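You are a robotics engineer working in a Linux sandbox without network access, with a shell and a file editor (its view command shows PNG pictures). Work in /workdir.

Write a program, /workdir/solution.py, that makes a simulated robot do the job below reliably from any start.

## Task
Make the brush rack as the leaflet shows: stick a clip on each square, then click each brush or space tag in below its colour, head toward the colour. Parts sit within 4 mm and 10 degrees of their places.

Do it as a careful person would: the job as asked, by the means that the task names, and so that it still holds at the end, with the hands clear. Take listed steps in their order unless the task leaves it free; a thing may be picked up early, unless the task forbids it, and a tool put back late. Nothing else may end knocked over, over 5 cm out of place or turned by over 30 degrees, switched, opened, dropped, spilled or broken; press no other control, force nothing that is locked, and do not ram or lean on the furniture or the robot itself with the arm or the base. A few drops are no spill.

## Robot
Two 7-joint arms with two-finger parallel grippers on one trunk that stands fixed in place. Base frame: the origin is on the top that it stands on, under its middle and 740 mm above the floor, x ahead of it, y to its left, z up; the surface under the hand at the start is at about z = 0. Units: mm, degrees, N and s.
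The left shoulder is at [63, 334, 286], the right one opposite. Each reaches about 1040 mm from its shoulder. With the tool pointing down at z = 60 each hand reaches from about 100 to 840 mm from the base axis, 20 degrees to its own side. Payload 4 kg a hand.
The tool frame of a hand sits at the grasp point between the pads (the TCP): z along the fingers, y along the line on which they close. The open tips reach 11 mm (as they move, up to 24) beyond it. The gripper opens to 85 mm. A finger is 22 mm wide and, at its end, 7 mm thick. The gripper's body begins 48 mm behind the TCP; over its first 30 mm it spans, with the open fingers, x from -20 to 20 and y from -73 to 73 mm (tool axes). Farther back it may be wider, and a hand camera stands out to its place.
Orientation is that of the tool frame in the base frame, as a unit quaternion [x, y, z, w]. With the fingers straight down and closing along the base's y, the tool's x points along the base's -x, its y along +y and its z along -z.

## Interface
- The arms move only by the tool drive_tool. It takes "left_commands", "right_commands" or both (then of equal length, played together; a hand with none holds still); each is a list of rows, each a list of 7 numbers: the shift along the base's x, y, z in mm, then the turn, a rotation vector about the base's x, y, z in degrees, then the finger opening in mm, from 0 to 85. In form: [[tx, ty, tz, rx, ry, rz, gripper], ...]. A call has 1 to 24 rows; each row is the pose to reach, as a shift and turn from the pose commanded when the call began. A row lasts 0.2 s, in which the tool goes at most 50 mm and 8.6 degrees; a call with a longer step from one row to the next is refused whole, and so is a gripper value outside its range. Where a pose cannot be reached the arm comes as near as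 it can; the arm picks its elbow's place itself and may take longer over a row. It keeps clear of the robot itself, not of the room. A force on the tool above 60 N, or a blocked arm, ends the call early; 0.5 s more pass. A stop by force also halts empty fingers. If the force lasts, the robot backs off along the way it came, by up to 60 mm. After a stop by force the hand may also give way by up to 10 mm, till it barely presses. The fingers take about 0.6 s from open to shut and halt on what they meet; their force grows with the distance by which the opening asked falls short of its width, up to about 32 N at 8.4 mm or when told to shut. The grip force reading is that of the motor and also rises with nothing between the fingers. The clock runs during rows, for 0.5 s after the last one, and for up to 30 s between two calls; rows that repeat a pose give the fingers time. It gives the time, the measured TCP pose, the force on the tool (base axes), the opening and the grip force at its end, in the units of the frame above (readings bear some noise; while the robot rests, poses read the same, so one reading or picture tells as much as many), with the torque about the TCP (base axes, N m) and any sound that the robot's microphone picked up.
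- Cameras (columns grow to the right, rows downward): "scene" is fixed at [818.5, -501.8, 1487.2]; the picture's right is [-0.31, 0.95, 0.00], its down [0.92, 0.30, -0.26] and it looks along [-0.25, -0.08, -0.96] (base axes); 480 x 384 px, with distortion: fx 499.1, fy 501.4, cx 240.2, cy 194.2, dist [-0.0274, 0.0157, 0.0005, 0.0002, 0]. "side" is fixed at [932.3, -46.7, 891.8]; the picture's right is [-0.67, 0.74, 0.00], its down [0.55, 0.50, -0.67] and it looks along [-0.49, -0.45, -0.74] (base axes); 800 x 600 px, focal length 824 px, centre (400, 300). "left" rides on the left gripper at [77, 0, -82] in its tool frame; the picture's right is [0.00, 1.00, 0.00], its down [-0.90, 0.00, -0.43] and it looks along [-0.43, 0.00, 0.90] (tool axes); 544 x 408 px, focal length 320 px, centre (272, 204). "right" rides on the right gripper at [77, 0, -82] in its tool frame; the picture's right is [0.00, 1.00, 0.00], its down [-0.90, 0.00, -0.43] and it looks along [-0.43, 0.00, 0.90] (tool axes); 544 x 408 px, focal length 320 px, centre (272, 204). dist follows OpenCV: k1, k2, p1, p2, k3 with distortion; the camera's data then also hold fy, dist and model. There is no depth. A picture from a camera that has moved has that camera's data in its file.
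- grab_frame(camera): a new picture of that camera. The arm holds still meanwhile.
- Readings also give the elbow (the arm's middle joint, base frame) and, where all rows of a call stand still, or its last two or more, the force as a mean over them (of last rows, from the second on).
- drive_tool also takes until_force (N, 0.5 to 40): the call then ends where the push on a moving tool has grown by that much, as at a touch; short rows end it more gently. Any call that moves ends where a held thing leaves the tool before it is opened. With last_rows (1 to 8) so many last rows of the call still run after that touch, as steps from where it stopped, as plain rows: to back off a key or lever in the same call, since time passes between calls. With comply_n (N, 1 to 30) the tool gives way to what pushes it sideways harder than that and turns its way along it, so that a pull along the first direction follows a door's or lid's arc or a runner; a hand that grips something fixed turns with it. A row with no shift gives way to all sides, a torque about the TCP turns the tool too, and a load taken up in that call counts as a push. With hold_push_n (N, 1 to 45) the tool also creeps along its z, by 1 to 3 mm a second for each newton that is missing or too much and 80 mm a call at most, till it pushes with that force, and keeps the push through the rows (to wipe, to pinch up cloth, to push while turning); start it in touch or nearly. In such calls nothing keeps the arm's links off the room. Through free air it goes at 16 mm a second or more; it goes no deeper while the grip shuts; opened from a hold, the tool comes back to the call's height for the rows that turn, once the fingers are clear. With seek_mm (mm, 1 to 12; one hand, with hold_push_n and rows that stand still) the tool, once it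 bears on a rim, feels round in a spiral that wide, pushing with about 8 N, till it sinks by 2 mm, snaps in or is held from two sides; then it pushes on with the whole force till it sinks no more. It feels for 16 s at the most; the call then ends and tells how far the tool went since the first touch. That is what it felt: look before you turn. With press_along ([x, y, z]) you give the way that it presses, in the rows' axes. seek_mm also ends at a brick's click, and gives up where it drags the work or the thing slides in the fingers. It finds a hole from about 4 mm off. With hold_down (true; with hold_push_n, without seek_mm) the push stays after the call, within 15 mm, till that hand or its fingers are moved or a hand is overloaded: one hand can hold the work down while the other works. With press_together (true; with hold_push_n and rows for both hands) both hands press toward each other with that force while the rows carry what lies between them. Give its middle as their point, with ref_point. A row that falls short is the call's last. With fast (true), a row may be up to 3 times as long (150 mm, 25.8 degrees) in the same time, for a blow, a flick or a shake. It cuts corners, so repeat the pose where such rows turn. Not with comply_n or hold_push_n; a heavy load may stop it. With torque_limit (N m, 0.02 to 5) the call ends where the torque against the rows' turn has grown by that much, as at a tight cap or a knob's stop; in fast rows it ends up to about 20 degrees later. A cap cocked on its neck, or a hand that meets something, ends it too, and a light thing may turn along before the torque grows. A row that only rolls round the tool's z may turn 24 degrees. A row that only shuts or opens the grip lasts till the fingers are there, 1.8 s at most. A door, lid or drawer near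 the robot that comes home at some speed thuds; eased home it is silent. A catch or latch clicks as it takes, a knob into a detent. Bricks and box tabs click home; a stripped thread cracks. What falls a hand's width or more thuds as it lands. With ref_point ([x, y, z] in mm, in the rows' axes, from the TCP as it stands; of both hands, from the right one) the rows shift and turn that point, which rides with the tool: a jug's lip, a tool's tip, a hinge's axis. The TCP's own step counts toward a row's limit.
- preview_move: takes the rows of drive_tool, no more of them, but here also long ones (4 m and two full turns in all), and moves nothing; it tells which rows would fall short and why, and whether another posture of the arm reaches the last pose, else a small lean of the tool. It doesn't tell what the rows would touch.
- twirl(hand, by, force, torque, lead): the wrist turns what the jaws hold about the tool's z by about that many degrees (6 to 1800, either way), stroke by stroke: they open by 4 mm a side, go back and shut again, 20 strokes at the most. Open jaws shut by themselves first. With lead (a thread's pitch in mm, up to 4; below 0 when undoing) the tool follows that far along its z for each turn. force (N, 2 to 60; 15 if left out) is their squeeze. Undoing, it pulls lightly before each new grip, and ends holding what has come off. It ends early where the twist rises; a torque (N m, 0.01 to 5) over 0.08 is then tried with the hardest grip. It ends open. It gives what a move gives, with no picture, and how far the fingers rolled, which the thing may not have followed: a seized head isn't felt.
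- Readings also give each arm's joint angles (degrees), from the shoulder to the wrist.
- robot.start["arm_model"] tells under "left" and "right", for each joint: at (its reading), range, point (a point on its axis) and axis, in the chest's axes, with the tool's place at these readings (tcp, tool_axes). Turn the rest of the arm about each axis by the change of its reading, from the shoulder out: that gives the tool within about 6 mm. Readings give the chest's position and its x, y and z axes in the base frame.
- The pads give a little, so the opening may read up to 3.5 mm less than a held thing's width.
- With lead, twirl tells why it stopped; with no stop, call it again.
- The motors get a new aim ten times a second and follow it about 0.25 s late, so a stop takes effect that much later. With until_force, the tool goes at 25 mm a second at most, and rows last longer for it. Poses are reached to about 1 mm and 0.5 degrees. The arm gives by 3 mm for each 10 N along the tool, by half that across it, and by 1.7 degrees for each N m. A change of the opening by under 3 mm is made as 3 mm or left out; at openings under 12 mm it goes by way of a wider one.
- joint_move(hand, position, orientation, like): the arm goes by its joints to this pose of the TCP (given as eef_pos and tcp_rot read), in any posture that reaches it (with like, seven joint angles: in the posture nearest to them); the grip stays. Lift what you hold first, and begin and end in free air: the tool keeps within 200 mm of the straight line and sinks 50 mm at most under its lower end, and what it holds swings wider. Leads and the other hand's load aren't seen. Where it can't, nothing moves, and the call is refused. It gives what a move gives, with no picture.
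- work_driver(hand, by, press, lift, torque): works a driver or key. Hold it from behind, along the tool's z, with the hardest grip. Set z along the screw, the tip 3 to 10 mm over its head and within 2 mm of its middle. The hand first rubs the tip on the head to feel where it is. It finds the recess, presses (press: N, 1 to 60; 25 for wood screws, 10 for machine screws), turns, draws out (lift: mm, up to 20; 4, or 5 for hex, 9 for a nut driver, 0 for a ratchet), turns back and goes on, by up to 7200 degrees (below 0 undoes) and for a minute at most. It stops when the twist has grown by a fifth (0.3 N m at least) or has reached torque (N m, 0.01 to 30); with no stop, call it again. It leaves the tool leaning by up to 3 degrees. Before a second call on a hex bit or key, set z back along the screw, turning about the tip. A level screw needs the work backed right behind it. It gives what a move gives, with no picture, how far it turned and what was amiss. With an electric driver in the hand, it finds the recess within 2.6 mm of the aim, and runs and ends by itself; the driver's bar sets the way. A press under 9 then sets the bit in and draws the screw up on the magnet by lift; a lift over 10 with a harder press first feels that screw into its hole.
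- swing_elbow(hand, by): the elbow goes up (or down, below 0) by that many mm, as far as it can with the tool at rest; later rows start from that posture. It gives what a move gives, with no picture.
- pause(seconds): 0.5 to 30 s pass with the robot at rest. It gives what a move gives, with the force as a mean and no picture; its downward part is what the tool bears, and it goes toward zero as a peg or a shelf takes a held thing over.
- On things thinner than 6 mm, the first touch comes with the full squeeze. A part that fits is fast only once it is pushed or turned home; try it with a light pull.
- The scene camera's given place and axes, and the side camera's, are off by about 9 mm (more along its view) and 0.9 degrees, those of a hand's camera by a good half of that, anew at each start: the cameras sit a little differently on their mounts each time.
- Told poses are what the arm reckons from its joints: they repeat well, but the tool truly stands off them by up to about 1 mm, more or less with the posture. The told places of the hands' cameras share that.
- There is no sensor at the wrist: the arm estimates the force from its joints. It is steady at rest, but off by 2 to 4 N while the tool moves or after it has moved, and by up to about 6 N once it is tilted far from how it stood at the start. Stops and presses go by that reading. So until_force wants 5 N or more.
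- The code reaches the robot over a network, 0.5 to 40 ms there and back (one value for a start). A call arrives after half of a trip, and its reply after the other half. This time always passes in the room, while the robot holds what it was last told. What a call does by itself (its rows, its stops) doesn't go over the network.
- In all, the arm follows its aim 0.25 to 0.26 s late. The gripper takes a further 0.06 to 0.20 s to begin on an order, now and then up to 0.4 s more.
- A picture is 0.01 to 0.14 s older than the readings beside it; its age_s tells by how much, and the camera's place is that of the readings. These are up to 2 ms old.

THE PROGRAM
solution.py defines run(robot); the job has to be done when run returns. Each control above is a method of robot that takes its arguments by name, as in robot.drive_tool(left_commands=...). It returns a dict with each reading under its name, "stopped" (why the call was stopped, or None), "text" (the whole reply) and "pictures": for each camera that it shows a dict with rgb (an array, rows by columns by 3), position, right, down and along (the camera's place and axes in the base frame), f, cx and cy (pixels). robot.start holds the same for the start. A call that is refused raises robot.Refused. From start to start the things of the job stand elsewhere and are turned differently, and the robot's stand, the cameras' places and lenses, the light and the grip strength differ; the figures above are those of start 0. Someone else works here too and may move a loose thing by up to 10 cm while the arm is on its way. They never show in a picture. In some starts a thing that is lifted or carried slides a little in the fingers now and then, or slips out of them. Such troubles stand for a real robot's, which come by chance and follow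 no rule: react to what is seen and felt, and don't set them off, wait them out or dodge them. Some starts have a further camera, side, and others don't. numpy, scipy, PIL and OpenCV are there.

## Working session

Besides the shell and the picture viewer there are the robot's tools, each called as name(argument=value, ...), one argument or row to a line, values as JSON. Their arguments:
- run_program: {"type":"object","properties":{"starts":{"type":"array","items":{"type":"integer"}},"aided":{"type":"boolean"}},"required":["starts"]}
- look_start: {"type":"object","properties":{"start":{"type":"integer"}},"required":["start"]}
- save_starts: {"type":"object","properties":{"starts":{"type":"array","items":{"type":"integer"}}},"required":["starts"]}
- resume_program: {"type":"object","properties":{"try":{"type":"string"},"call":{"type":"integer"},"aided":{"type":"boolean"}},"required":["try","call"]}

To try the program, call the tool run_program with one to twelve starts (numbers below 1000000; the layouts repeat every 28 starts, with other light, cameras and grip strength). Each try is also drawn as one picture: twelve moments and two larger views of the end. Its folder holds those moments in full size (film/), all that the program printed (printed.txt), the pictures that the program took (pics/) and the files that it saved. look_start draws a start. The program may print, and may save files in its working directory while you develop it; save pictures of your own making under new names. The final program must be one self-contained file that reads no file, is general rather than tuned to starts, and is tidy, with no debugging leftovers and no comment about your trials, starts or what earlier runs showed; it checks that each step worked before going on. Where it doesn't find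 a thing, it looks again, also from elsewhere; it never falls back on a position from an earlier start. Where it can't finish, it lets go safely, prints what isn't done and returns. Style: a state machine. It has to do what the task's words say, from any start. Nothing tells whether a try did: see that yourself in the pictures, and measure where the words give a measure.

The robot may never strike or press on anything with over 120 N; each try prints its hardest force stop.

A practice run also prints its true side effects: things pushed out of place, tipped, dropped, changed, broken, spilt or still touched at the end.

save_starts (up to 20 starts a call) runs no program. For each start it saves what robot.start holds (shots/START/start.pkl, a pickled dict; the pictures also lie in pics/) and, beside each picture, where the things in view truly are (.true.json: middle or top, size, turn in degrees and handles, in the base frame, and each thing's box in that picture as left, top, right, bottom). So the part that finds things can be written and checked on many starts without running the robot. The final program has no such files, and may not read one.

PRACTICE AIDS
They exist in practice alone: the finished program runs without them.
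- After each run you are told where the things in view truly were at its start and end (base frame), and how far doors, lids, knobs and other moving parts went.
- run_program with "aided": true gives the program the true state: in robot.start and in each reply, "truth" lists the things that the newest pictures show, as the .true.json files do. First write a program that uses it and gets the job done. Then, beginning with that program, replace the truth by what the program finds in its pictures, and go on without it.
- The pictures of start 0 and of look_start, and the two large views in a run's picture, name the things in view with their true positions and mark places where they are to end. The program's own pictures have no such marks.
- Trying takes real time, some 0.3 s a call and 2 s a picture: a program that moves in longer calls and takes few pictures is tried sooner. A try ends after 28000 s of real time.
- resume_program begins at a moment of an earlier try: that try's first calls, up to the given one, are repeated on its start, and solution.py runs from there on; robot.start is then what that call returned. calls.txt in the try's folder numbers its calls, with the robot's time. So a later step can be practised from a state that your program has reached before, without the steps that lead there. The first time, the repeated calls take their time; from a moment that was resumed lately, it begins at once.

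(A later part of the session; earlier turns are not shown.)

```bash
cd /workdir; cut -c1-260 runs/031*/printed.txt
```

```text
     #123 ['heard: snap'] F [-5.1, 4.3, 17.7] w 0.0 [324.2, -627.6, 51.9]
grasp, the brush or tag of square 5: the part isn't where it was
fasten, the brush or tag of square 5: the part didn't click in
fasten, the brush or tag of square 5: the part didn't click in
fasten, the brush or tag of square 5: the part didn't click in
fasten, the brush or tag of square 5: the part didn't click in
fasten, the brush or tag of square 5: the part doesn't lie in its place
fasten, the brush or tag of square 5: the part didn't click in
fasten, the brush or tag of square 5: the part didn't click in
fasten, the brush or tag of square 5: the part doesn't lie in its place
fasten, the brush or tag of square 5: the part didn't click in
fasten, the brush or tag of square 5: the part doesn't lie in its place
fasten, the brush or tag of square 5: the part didn't click in
fasten, the brush or tag of square 5: the part didn't click in
fasten, the brush or tag of square 5: the part didn't click in
Not done: the brush or tag of square 5
slot 1 F 0 before [-0.2  0.1  0. ]
  pull [(-2.6, 15.0, 0, 24.0), (-0.8, 15.0, 0, 27.0), (-0.5, 15.0, 0, 28.0), (-0.9, 15.0, 0, 29.0), (-0.7, 15.0, 0, 30.0), (-0.5, 15.0, 0, 31.0), (-0.6, 15.0, 0, 32.0), (-0.1, 15.0, 0, 34.0)]
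slot 1 F 5 before [ 0.2 -0.1  0. ]
  after [ 0.2 -0.   0. ]
  pull [(-0.9, 15.0, 0, 25.0), (-0.4, 15.0, 0, 27.0), (-1.0, 15.0, 0, 28.0), (-1.0, 15.0, 0, 29.0), (-1.1, 15.0, 0, 30.0), (-0.6, 15.0, 0, 31.0), (-0.9, 15.0, 0, 32.0), (-1.1, 15.0, 0, 33.0)]
slot 1 F 12 before [ 0.1 -0.1  0. ]
  after [ 0.2 -0.2  0. ]
  pull [(-0.6, 15.0, 0, 25.0), (0.0, 15.0, 0, 26.0), (-0.2, 15.0, 0, 28.0), (-0.5, 15.0, 0, 29.0), (-0.9, 15.0, 0, 30.0), (-1.0, 15.0, 0, 31.0), (-0.9, 15.0, 0, 32.0), (-1.2, 15.0, 0, 33.0)]
slot 1 F 25 before [-0.2 -0.7  0. ]
  after [-0.1 -0.7  0. ]
  pull [(-2.5, 15.0, 0, 24.0), (-0.3, 15.0, 0, 27.0), (-0.6, 15.0, 0, 28.0), (-0.5, 15.0, 0, 29.0), (-0.6, 15.0, 0, 30.0), (-0.7, 15.0, 0, 31.0), (-0.8, 15.0, 0, 32.0), (-0.9, 15.0, 0, 33.0)]
slot 1 F 40 before [ 0.1 -0.9  0. ]
  after [ 0. -1.  0.]
  pull [(-2.4, 15.0, 0, 24.0), (-0.8, 15.0, 0, 27.0), (-1.4, 15.0, 0, 28.0), (-1.2, 15.0, 0, 29.0), (-1.3, 15.0, 0, 30.0), (-1.0, 15.0, 0, 31.0), (-0.9, 15.0, 0, 33.0), (-1.3, 15.0, 0, 34.0)]
slot 4 F 0 before [0.4 0.5 0. ]
  pull [(-2.8, 15.0, 0, 24.0), (-1.0, 15.0, 0, 26.0), (-0.9, 15.0, 0, 27.0), (-1.0, 15.0, 0, 28.0), (-1.2, 15.0, 0, 29.0), (-0.6, 15.0, 0, 31.0), (-1.1, 15.0, 0, 32.0), (-1.1, 15.0, 0, 33.0)]
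slot 4 F 5 before [0.3 0.7 0. ]
  after [0.1 0.6 0. ]
  pull [(-2.5, 15.0, 0, 24.0), (-0.5, 15.0, 0, 26.0), (-0.8, 15.0, 0, 27.0), (-1.1, 15.0, 0, 28.0), (-1.2, 15.0, 0, 29.0), (-0.7, 15.0, 0, 32.0), (-1.0, 15.0, 0, 33.0), (-1.1, 15.0, 0, 34.0)]
slot 4 F 25 before [0.3 0.9 0. ]
  after [0.3 0.9 0. ]
  pull [(-2.2, 15.0, 0, 24.0), (-0.5, 15.0, 0, 26.0), (-0.8, 15.0, 0, 27.0), (-0.7, 15.0, 0, 28.0), (-0.9, 15.0, 0, 30.0), (-0.7, 15.0, 0, 31.0), (-1.1, 15.0, 0, 33.0), (-1.1, 15.0, 0, 34.0)]
slot 4 F 40 before [0.  1.7 0. ]
  after [-0.  2.  0.]
  pull [(-2.4, 15.0, 0, 24.0), (-0.8, 15.0, 0, 26.0), (-0.3, 15.0, 0, 27.0), (-0.4, 15.0, 0, 28.0), (-0.5, 15.0, 0, 29.0), (-0.9, 15.0, 0, 30.0), (-1.3, 15.0, 0, 32.0), (-1.4, 15.0, 0, 33.0)]
                                                                                                                                                                                                                                                                    
     #92 ['the right upper arm leant on something, up to 62 N', 'stopped in row 12 (right hand): the arm was blocked (upper arm on something outside); the commanded pose is now the measured one'] F [0.7, -0.4, -1.5] w 37.9 [371.3, -1094.0, 61.9]
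grasp, the brush or tag of square 5: the fingers met something on their way down
     #93 ['the right upper arm leant on something, up to 47 N'] F [-1.6, -1.1, -0.6] w 37.6 [371.5, -1094.0, 89.4]
     #94 ['the right upper arm leant on something, up to 18 N'] F [-1.5, 0.3, 0.1] w 84.8 [362.4, -1070.6, 236.1]
     #103 ['the right upper arm leant on something, up to 55 N'] F [-1.2, 0.6, 0.2] w 33.1 [335.2, -1084.6, 40.7]
     #104 ['the right upper arm leant on something, up to 61 N', 'stopped in row 1 (right hand): the arm was blocked (upper arm on something outside); the commanded pose is now the measured one'] F [-0.1, -1.1, -2.8] w 0.0 [334.3, -1086.6, 46.5]
grasp, the brush or tag of square 5: the fingers didn't close on the part as they should
     #105 ['the right upper arm leant on something, up to 51 N'] F [-0.8, 0.3, -2.1] w 0.0 [334.3, -1087.1, 88.3]
     #106 ['the right upper arm leant on something, up to 19 N'] F [-0.8, 0.3, -0.7] w 85.2 [328.8, -1072.7, 237.6]
     #116 ['the right upper arm leant on something, up to 64 N', 'stopped in row 11 (right hand): the arm was blocked (upper arm on something outside); the commanded pose is now the measured one'] F [0.1, 0.8, -4.1] w 31.2 [301.8, -1086.2, 78.4]
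grasp, the brush or tag of square 5: the fingers met something on their way down
     #117 ['the right upper arm leant on something, up to 21 N'] F [-1.2, -0.3, -1.8] w 31.2 [301.8, -1086.7, 85.2]
     #118 ['the right upper arm leant on something, up to 6 N'] F [1.3, -0.9, -0.2] w 85.2 [297.6, -1072.1, 238.2]
     #126 ['the right upper arm leant on something, up to 8 N'] F [-1.8, 0.3, -1.3] w 33.6 [334.2, -1085.2, 34.0]
     #127 ['the right upper arm leant on something, up to 8 N'] F [-3.6, 0.5, -0.9] w 17.2 [334.3, -1083.8, 32.8]
     #128 ['the right upper arm leant on something, up to 12 N'] F [-0.5, -0.7, -0.3] w 17.2 [332.7, -1085.1, 96.3]
     #158 ['heard: snap'] F [-3.5, 1.4, 18.8] w 0.0 [322.5, -629.6, 51.7]
fasten, the brush or tag of square 5: the part moved under the press
fasten, the brush or tag of square 5: the part doesn't lie in its place
fasten, the brush or tag of square 5: the part doesn't lie in its place
fasten, the brush or tag of square 5: the part didn't click in
fasten, the brush or tag of square 5: the part didn't click in
fasten, the brush or tag of square 5: the part didn't click in
fasten, the brush or tag of square 5: the part didn't click in
fasten, the brush or tag of square 5: the part doesn't lie in its place
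fasten, the brush or tag of square 5: the part didn't click in
fasten, the brush or tag of square 5: the part doesn't lie in its place
fasten, the brush or tag of square 5: the part doesn't lie in its place
fasten, the brush or tag of square 5: the part didn't click in
Not done: the brush or tag of square 5
slot 1 F 0 before [-0.2 -0.   0. ]
  pull [(-0.6, 15.0, 0, 25.0), (-0.9, 15.0, 0, 26.0), (-2.1, 15.0, 0, 27.0), (-1.7, 15.0, 0, 28.0), (-0.9, 15.0, 0, 30.0), (1.0, 15.0, 0, 31.0), (-0.8, 15.0, 0, 33.0), (1.7, 15.0, 0, 34.0)]
slot 1 F 5 before [ 0.1 -0.2  0. ]
  after [ 0.2 -0.2  0. ]
  pull [(0.8, 15.0, 0, 25.0), (1.0, 15.0, 0, 27.0), (-1.2, 15.0, 0, 28.0), (-1.9, 15.0, 0, 29.0), (-3.3, 15.0, 0, 30.0), (-1.9, 15.0, 0, 32.0), (-2.5, 15.0, 0, 33.0), (-3.1, 15.0, 0, 34.0)]
slot 1 F 12 before [ 0.3 -0.3  0. ]
  after [ 0.2 -0.1  0. ]
  pull [(0.1, 15.0, 0, 25.0), (0.6, 15.0, 0, 26.0), (0.4, 15.0, 0, 27.0), (-0.1, 15.0, 0, 28.0), (-1.2, 15.0, 0, 30.0), (-2.0, 15.0, 0, 31.0), (-3.0, 15.0, 0, 32.0), (-1.7, 15.0, 0, 34.0)]
slot 1 F 25 before [ 0.  -0.3  0. ]
  after [-0.  -0.4  0. ]
  pull [(-2.7, 15.0, 0, 24.0), (-3.1, 15.0, 0, 27.0), (-2.6, 15.0, 0, 28.0), (-0.8, 15.0, 0, 29.0), (-4.2, 15.0, 0, 30.0), (-2.3, 15.0, 0, 31.0), (-2.9, 15.0, 0, 32.0), (-1.7, 15.0, 0, 34.0)]
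slot 1 F 40 before [ 0.1 -0.7  0. ]
  after [ 0.1 -0.6  0. ]
  pull [(-2.4, 15.0, 0, 24.0), (-2.5, 15.0, 0, 26.0), (-2.3, 15.0, 0, 27.0), (-2.6, 15.0, 0, 28.0), (-2.3, 15.0, 0, 29.0), (-2.1, 15.0, 0, 30.0), (-2.7, 15.0, 0, 33.0), (-2.4, 15.0, 0, 34.0)]
slot 4 F 0 before [0.  0.2 0. ]
  pull [(1.1, 15.0, 0, 25.0), (0.9, 15.0, 0, 26.0), (0.0, 15.0, 0, 27.0), (0.4, 15.0, 0, 29.0), (-1.0, 15.0, 0, 30.0), (-0.9, 15.0, 0, 31.0), (-1.1, 15.0, 0, 32.0), (-0.9, 15.0, 0, 33.0)]
slot 4 F 5 before [0.  0.7 0. ]
  after [-0.1  0.6  0. ]
  pull [(-2.4, 15.0, 0, 24.0), (-2.1, 15.0, 0, 26.0), (-1.9, 15.0, 0, 27.0), (-0.8, 15.0, 0, 28.0), (0.4, 15.0, 0, 29.0), (-2.7, 15.0, 0, 31.0), (-2.3, 15.0, 0, 32.0), (-1.9, 15.0, 0, 33.0)]
slot 4 F 25 before [0.2 0.6 0. ]
  after [0.1 0.6 0. ]
  pull [(-2.7, 15.0, 0, 24.0), (-2.1, 15.0, 0, 26.0), (-1.8, 15.0, 0, 27.0), (-2.5, 15.0, 0, 29.0), (-4.4, 15.0, 0, 30.0), (-3.2, 15.0, 0, 31.0), (-2.5, 15.0, 0, 32.0), (-4.0, 15.0, 0, 33.0)]
slot 4 F 40 before [0.2 0.9 0. ]
  after [0.1 0.9 0. ]
  pull [(0.4, 15.0, 0, 25.0), (-3.0, 15.0, 0, 26.0), (-1.9, 15.0, 0, 27.0), (-3.1, 15.0, 0, 28.0), (-3.3, 15.0, 0, 29.0), (-1.8, 15.0, 0, 31.0), (-3.1, 15.0, 0, 33.0), (-1.5, 15.0, 0, 34.0)]
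                                                                                                                                                                                                                                                                    
```

```bash
cd /workdir; wc -l src/*.py; cat src/a_geometry.py src/b_vision.py
```

```text
   85 src/a_geometry.py
  311 src/b_vision.py
  317 src/c_parts.py
  155 src/d_arm.py
  107 src/e_bench.py
  146 src/f_plan.py
  348 src/g_job.py
 1469 total
"""Builds the brush rack: a clip on every square, then every brush and tag clicked in below its colour."""
from dataclasses import dataclass, replace
from enum import Enum, auto
from functools import cached_property
from itertools import product

import cv2
import numpy as np
from scipy import ndimage
from scipy.spatial.transform import Rotation

# ---------------------------------------------------------------- geometry (mm, degrees)

X, Y, Z = np.eye(3)


def turn(vector):
    """Rotation matrix of a rotation vector in degrees."""
    return cv2.Rodrigues(np.radians(np.asarray(vector, float)))[0]


def turn_vector(matrix):
    return Rotation.from_matrix(matrix).as_rotvec(degrees=True)


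def unit(v):
    return v / np.maximum(np.linalg.norm(v, axis=-1, keepdims=True), 1e-9)


def angle(a, b):
    return np.degrees(np.arccos(np.clip(unit(a) @ unit(b), -1, 1)))


def swing(a, b):
    """Rotation vector of the least turn that takes direction a to direction b."""
    return unit(np.cross(a, b)) * angle(a, b)


def heading(v):
    return np.degrees(np.arctan2(v[1], v[0]))


def flat(v):
    return v * [1, 1, 0]


def apart(a, b):
    """Distance seen from above."""
    return np.linalg.norm(flat(a - b), axis=-1)


@dataclass
class Pose:
    R: np.ndarray
    p: np.ndarray

    def __call__(self, points):
        return np.asarray(points, float) @ self.R.T + self.p

    def __matmul__(self, other):
        return Pose(self.R @ other.R, self(other.p))

    def inverse(self):
        return Pose(self.R.T, -self.p @ self.R)

    def moved(self, shift, rotation=(0, 0, 0)):
        """Shifted, and turned about its own origin, along the outer axes."""
        return Pose(turn(rotation) @ self.R, self.p + shift)

    def near(self, other, shift, degrees):
        turned = np.degrees(np.arccos(np.clip((np.sum(self.R * other.R) - 1) / 2, -1, 1)))
        return np.linalg.norm(self.p - other.p) <= shift and turned <= degrees

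    @property
    def tilt(self):
        return angle(self.R @ Z, Z)


def level_pose(position, yaw=0.0):
    return Pose(turn(Z * yaw), np.array(position, float))


def box(xs, ys, zs):
    return np.array(list(product(xs, ys, zs)), float)


# ---------------------------------------------------------------- pictures

# The hand camera in the tool frame as told; its axes are the picture's right, down and along.
CAMERA = Pose(np.array([Y, unit(np.array([-0.903, 0, -0.43])), unit(np.array([-0.43, 0, 0.903]))]).T,
              np.array([77.0, 0.0, -81.6]))


def tip_depth(opening):
    """How far the fingertips reach beyond the TCP."""
    return np.interp(opening, [10, 22, 40, 60, 85], [24.4, 24.2, 22.6, 19.0, 11.0])


def finger_hulls(opening):
    """Convex pieces, in the tool frame, that cover the fingers and their links."""
    half, tip = opening / 2, tip_depth(opening)
    pad = np.vstack([box((-11, 11), (half, half + 7), (tip,)), box((-11, 11), (half, half + 13), (tip - 6, tip - 40))])
    link = np.vstack([box((-14, 14), (half, half + 24), (tip - 38, tip - 50)), box((-20, 20), (4, 62), (-75,))])
    return [hull * [1, side, 1] for hull in (pad, link) for side in (-1, 1)]


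def fill(mask, pixels, value=1):
    hull = cv2.convexHull(np.round(np.clip(pixels, -4000, 4000) * 8).astype(np.int32))
    cv2.fillConvexPoly(mask, hull, value, shift=3)


def sample(image, pixels):
    pixels = np.asarray(pixels, np.float32)
    grid = pixels.reshape(-1, pixels.shape[-2], 2)
    values = cv2.remap(image, grid, None, cv2.INTER_LINEAR, borderMode=cv2.BORDER_REPLICATE)
    return values.reshape(pixels.shape[:-1] + image.shape[2:])


class Optics:
    """What is learnt about the hand camera in this run: its true seat and its colour cast."""

    def __init__(self):
        self.seat = level_pose([0, 0, 0])
        self.white = np.ones(3, np.float32)


class View:
    """One picture of the hand camera."""

    def __init__(self, picture, optics, opening):
        self.picture, self.optics, self.opening = picture, optics, opening
        axes = np.array([picture["right"], picture["down"], picture["along"]], float).T
        self.told = Pose(Rotation.from_matrix(axes).as_matrix(), np.array(picture["position"], float))
        self.tool = self.told @ CAMERA.inverse()
        self.f = picture["f"]
        self.middle = np.array([picture["cx"], picture["cy"]]) - 0.5
        self.shape = picture["rgb"].shape[:2]
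        self.tints = {}

    @property
    def camera(self):
        return self.told @ self.optics.seat

    def project(self, points, seat=None):
        local = (self.told @ (seat or self.optics.seat)).inverse()(points)
        return self.middle + self.f * local[..., :2] / np.maximum(local[..., 2:], 1.0)

    def ground(self, pixels, z):
        """Where the rays through these pixels meet the level z."""
        camera, slope = self.camera, (np.asarray(pixels, float) - self.middle) / self.f
        rays = np.concatenate([slope, np.ones_like(slope[..., :1])], -1) @ camera.R.T
        return camera.p + rays * (z - camera.p[2]) / np.minimum(rays[..., 2:], -1e-3)

    def scale(self, point):
        """Pixels for each mm at this point."""
        return self.f / max(self.camera.inverse()(point)[2], 20.0)

    def shows(self, points):
        return sample(self.clear, self.project(np.atleast_2d(points))) > 0.99

    @cached_property
    def clear(self):
        """1 where the fingers hide nothing."""
        hidden = np.zeros(self.shape, np.uint8)
        for hull in finger_hulls(self.opening):
            fill(hidden, self.project(self.tool(hull)))
        hidden[[0, -1]] = hidden[:, [0, -1]] = 1
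        return 1 - cv2.dilate(hidden, np.ones((5, 5), np.uint8)).astype(np.float32)

    @cached_property
    def rgb(self):
        return cv2.GaussianBlur(self.picture["rgb"].astype(np.float32), (0, 0), 0.7) / self.optics.white

    @cached_property
    def light(self):
        return np.log(self.rgb.mean(-1) + 12)

    @cached_property
    def chroma(self):
        """Colour without brightness: its direction is the hue, its length the saturation."""
        opponents = np.array([[1, 0], [-0.5, 0.866], [-0.5, -0.866]], np.float32)
        return self.rgb @ opponents / (self.rgb.max(-1, keepdims=True) + 12)

    @cached_property
    def saturation(self):
        return np.linalg.norm(self.chroma, axis=-1)

    @cached_property
    def structure(self):
        """Products (xx, xy, yy) of the gradients of brightness and colour."""
        channels = np.dstack([self.light, 2.5 * cv2.GaussianBlur(self.chroma, (0, 0), 0.6)])
        dy, dx = np.gradient(channels, axis=(0, 1))
        return np.dstack([(dx * dx).sum(-1), (dx * dy).sum(-1), (dy * dy).sum(-1)])

    def tint(self, colour):
        """About 1 where the picture has this colour, 0 where it is grey or of another hue."""
        key = tuple(colour)
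        if key not in self.tints:
            u, v = colour / (colour @ colour)
            across = np.maximum(abs(self.chroma @ np.float32([-v, u])) - 0.1, 0)
            self.tints[key] = np.clip(self.chroma @ np.float32([u, v]) - 2 * across, 0, 1.1)
        return self.tints[key]


# ---------------------------------------------------------------- fitting models to edges

@dataclass
class Matches:
    """Model points, each with the line in the picture on which it was seen."""
    view: View
    points: np.ndarray
    pixels: np.ndarray
    normals: np.ndarray
    weights: np.ndarray

    def misses(self, pose, seat=None):
        return np.sum((self.view.project(pose(self.points), seat) - self.pixels) * self.normals, -1)


def seek(view, pose, points, normals, response, reach):
    """Looks along each normal for the peak of response(pixels, normals), which runs from 0 to 1."""
    steps = np.arange(-np.ceil(reach) - 0.5, np.ceil(reach) + 1, 0.5)
    pixels = view.project(pose(points))
    strength = response(pixels[:, None] + normals[:, None] * steps[:, None], normals)
    rows = np.arange(len(points))
    best = 1 + np.argmax((strength * np.exp(-0.3 * (steps / reach) ** 2))[:, 1:-1], 1)
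    before, peak, after = (strength[rows, best + i] for i in (-1, 0, 1))
    finer = np.clip(0.5 * (after - before) / np.maximum(2 * peak - before - after, 1e-6), -1, 1)
    return Matches(view, points, pixels + normals * (steps[best] + finer / 2)[:, None], normals, np.maximum(peak, 0))


def soften(strength, half):
    strength = np.maximum(strength, 0)
    return strength / (strength + half)


def falling(image, half):
    """Response to a drop of this image along the normal."""
    def response(pixels, normals):
        return soften(sample(image, pixels - normals[:, None]) - sample(image, pixels + normals[:, None]), half)
    return response


def dark_line(image):
    def response(pixels, normals):
        sides = np.minimum(*(sample(image, pixels + side * normals[:, None]) for side in (-2.5, 2.5)))
        return soften(sides - sample(image, pixels), 0.08)
    return response


def least_change(misses, weights, spread, slack):
    """The change, about as large as spread, that best cancels misses(change); misses over slack count less."""
    spread = np.asarray(spread, float)
    start = misses(np.zeros(len(spread)))
    slopes = np.array([(misses(step * 0.02) - start) / 0.02 for step in np.eye(len(spread))]).T * spread
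    change = np.zeros(len(spread))
    for widen in (8, 4, 2, 1, 1):
        trust = weights / (1 + ((start + slopes @ change) / (slack * widen)) ** 2)
        change = -np.linalg.solve((slopes.T * trust) @ slopes + np.eye(len(spread)), (slopes.T * trust) @ start)
    return change * spread


def adjust(pose, matches, spread, slack=0.7):
    """The pose moved onto its matches; spread limits its shifts and turns along the base's axes."""
    if not matches:
        return pose
    change = least_change(lambda d: np.concatenate([m.misses(pose.moved(d[:3], d[3:])) for m in matches]),
                          np.concatenate([m.weights for m in matches]), spread, slack)
    return pose.moved(change[:3], change[3:])


# ---------------------------------------------------------------- the frame

# The frame's origin is the middle of its board; x runs from the colours to the squares, y along their rows.
TABLE_Z, MAT_Z, BOARD_Z, RIM_Z = 0.0, 8.0, 17.0, 22.0
FRAME_HALF, BOARD_HALF = np.array([119.0, 203.0, 0]), np.array([102.1, 186.1, 0])
SLOTS, PITCH = 8, 45.0
SLOT_Y = PITCH * (np.arange(SLOTS) - (SLOTS - 1) / 2)
SWATCHES, SQUARES = box((-89.1,), SLOT_Y, (0,)), box((-22.0,), SLOT_Y, (0,))
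SWATCH_HALF, SQUARE_HALF = np.array([7.0, 17.0, 0]), np.array([12.2, 12.2, 0])
ON_THE_LEVEL = (20, 20, 0, 0, 0, 10)


def within(frame, points, half):
    """Which of these points lie over the rectangle of this half size round the frame's middle."""
    return np.all(abs(frame.inverse()(points))[..., :2] < half[:2], -1)


def colour_spots(view):
    """Middles and colours of the coloured patches that have the shape of a swatch."""
    count, labels, stats, _ = cv2.connectedComponentsWithStats(
        ((view.saturation > 0.2) & (view.rgb.max(-1) > 60)).astype(np.uint8), connectivity=4)
    spots = []
    for label in range(1, count):
        if not 80 < stats[label, cv2.CC_STAT_AREA] < 8000:
            continue
        inside = labels == label
        pixels = np.argwhere(inside)[:, ::-1]
        (x, y), sides, _ = cv2.minAreaRect(view.ground(pixels, BOARD_Z)[:, :2].astype(np.float32))
        if abs(min(sides) - 14) < 4 and abs(max(sides) - 34) < 4.5:
            spots.append((np.array([x, y, BOARD_Z]), np.median(view.chroma[inside], 0)))
    return spots


def discover_frame(view):
    """The frame's pose and its colours in their order, if the picture shows the whole row of them."""
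    spots = colour_spots(view)
    for (first, _), (last, _) in product(spots, repeat=2):
        if abs(apart(first, last) / (PITCH * (SLOTS - 1)) - 1) > 0.07:
            continue
        row = [min(spots, key=lambda s: apart(s[0], at)) for at in np.linspace(first, last, SLOTS)]
        if apart(np.array([s[0] for s in row]), np.linspace(first, last, SLOTS)).max() > 4:
            continue
        yaw = heading(last - first) - 90
        pose = level_pose((first + last) / 2 - turn(Z * yaw) @ SWATCHES.mean(0), yaw)
        board, rim = (np.median(sample(view.light, view.project(pose(SWATCHES + X * d)))) for d in (21, -21))
        if board > rim + 0.3:
            return pose, np.array([s[1] for s in row])
    return None


def spot_matches(view, colours):
    """The swatches in a picture, told apart by their colours."""
    found = [(np.argmin(np.linalg.norm(colours - colour, axis=1)), at) for at, colour in colour_spots(view)]
    if len(found) < 3:
        return []
    points, pixels = SWATCHES[[i for i, _ in found]], view.project([at for _, at in found])
    return [Matches(view, points, pixels, np.tile(n, (len(found), 1)), np.ones(len(found))) for n in np.eye(2)]


def frame_matches(view, pose, reach, bare=False):
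    """The outlines of the swatches and the board, and of the squares too while they are bare."""
    outlines = [(SWATCHES, SWATCH_HALF, np.linspace(-0.6, 0.6, 5), falling(view.saturation, 0.15)),
                (np.zeros((1, 3)), BOARD_HALF, np.linspace(-0.9, 0.9, 30), falling(view.rgb.mean(-1), 25))]
    if bare:
        outlines.append((SQUARES, SQUARE_HALF, np.linspace(-0.6, 0.6, 5), dark_line(view.light)))
    matches = []
    for middles, half, stations, response in outlines:
        sides = [(n, n + np.cross(Z, n) * t) for n in (X, Y, -X, -Y) for t in stations]
        outward, border = np.array(sides).transpose(1, 0, 2)
        points, normals = (middles[:, None] + border * half).reshape(-1, 3), np.tile(outward, (len(middles), 1))
        seen = view.shows(pose(points - 2 * normals)) & view.shows(pose(points + 2 * normals))
        if seen.any():
            normals = unit(view.project(pose(points + normals)) - view.project(pose(points)))
            matches.append(seek(view, pose, points[seen], normals[seen], response, reach))
    return matches


def track_frame(view, pose):
    """The frame's pose as this picture shows it, or None if that is far from the given one."""
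    for reach in (7, 4, 2):
        pose = adjust(pose, frame_matches(view, pose, reach), (1, 1, 0, 0, 0, 0.5))
    agreed = [np.mean((abs(m.misses(pose)) < 1.5) & (m.weights > 0.35))
              for m in frame_matches(view, pose, 3) if len(m.points) > 10]
    return pose if min(agreed, default=0) > 0.4 else None


def refind_frame(view, pose, colours):
    """The frame's pose after it was pushed away from the given one, or None."""
    steps = np.arange(-150, 151, 3.0)
    shifts, inside = box(steps, steps, (0,)), box((-4,), (-13, 0, 13), (0,))
    outside = np.array([(-4, -21, 0), (-11, 0, 0), (-4, 21, 0)])
    tries = []
    for yaw in range(-45, 46):
        turned = pose.moved(0, Z * yaw)
        scores = sum(sign * sample(view.tint(colour), view.project(turned(swatch + points)[:, None] + shifts)).sum(0)
                     for swatch, colour in zip(SWATCHES, colours) for sign, points in ((1, inside), (-1, outside)))
        tries.append((scores.max(), turned.moved(shifts[scores.argmax()])))
    return track_frame(view, max(tries, key=lambda t: t[0])[1])


def board_white(view, pose):
    board = sample(view.rgb, view.project(pose(box((-60, 10, 30, 50), SLOT_Y, (0,)))))
    return np.median(board / board.mean(1, keepdims=True), 0) * view.optics.white


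def calibrate(optics, views, pose, colours):
    """Finds the camera's seat and the bare frame's pose together; gives the pose, or None if the views disagree."""
    def improve(pose, matches, slack):
        def misses(d):
            return np.concatenate([m.misses(pose.moved(d[:3], d[3:6]), optics.seat.moved(d[6:9], d[9:]))
                                   for m in matches])
        change = least_change(misses, np.concatenate([m.weights for m in matches]),
                              ON_THE_LEVEL + (4, 4, 8, 0.6, 0.6, 0.6), slack)
        optics.seat = optics.seat.moved(change[6:9], change[9:])
        return pose.moved(change[:3], change[3:6])

    spots = [m for view in views for m in spot_matches(view, colours)]
    if len(spots) < 6:
        return None
    for slack in (5, 1.5, 1.5):
        pose = improve(pose, spots, slack)
    for reach in (5, 3, 2):
        pose = improve(pose, [m for view in views for m in frame_matches(view, pose, reach, bare=True)], 0.7)
    tracked = [track_frame(view, pose) for view in views]
    return pose if all(other and other.near(pose, 1.5, 0.7) for other in tracked) else None
```

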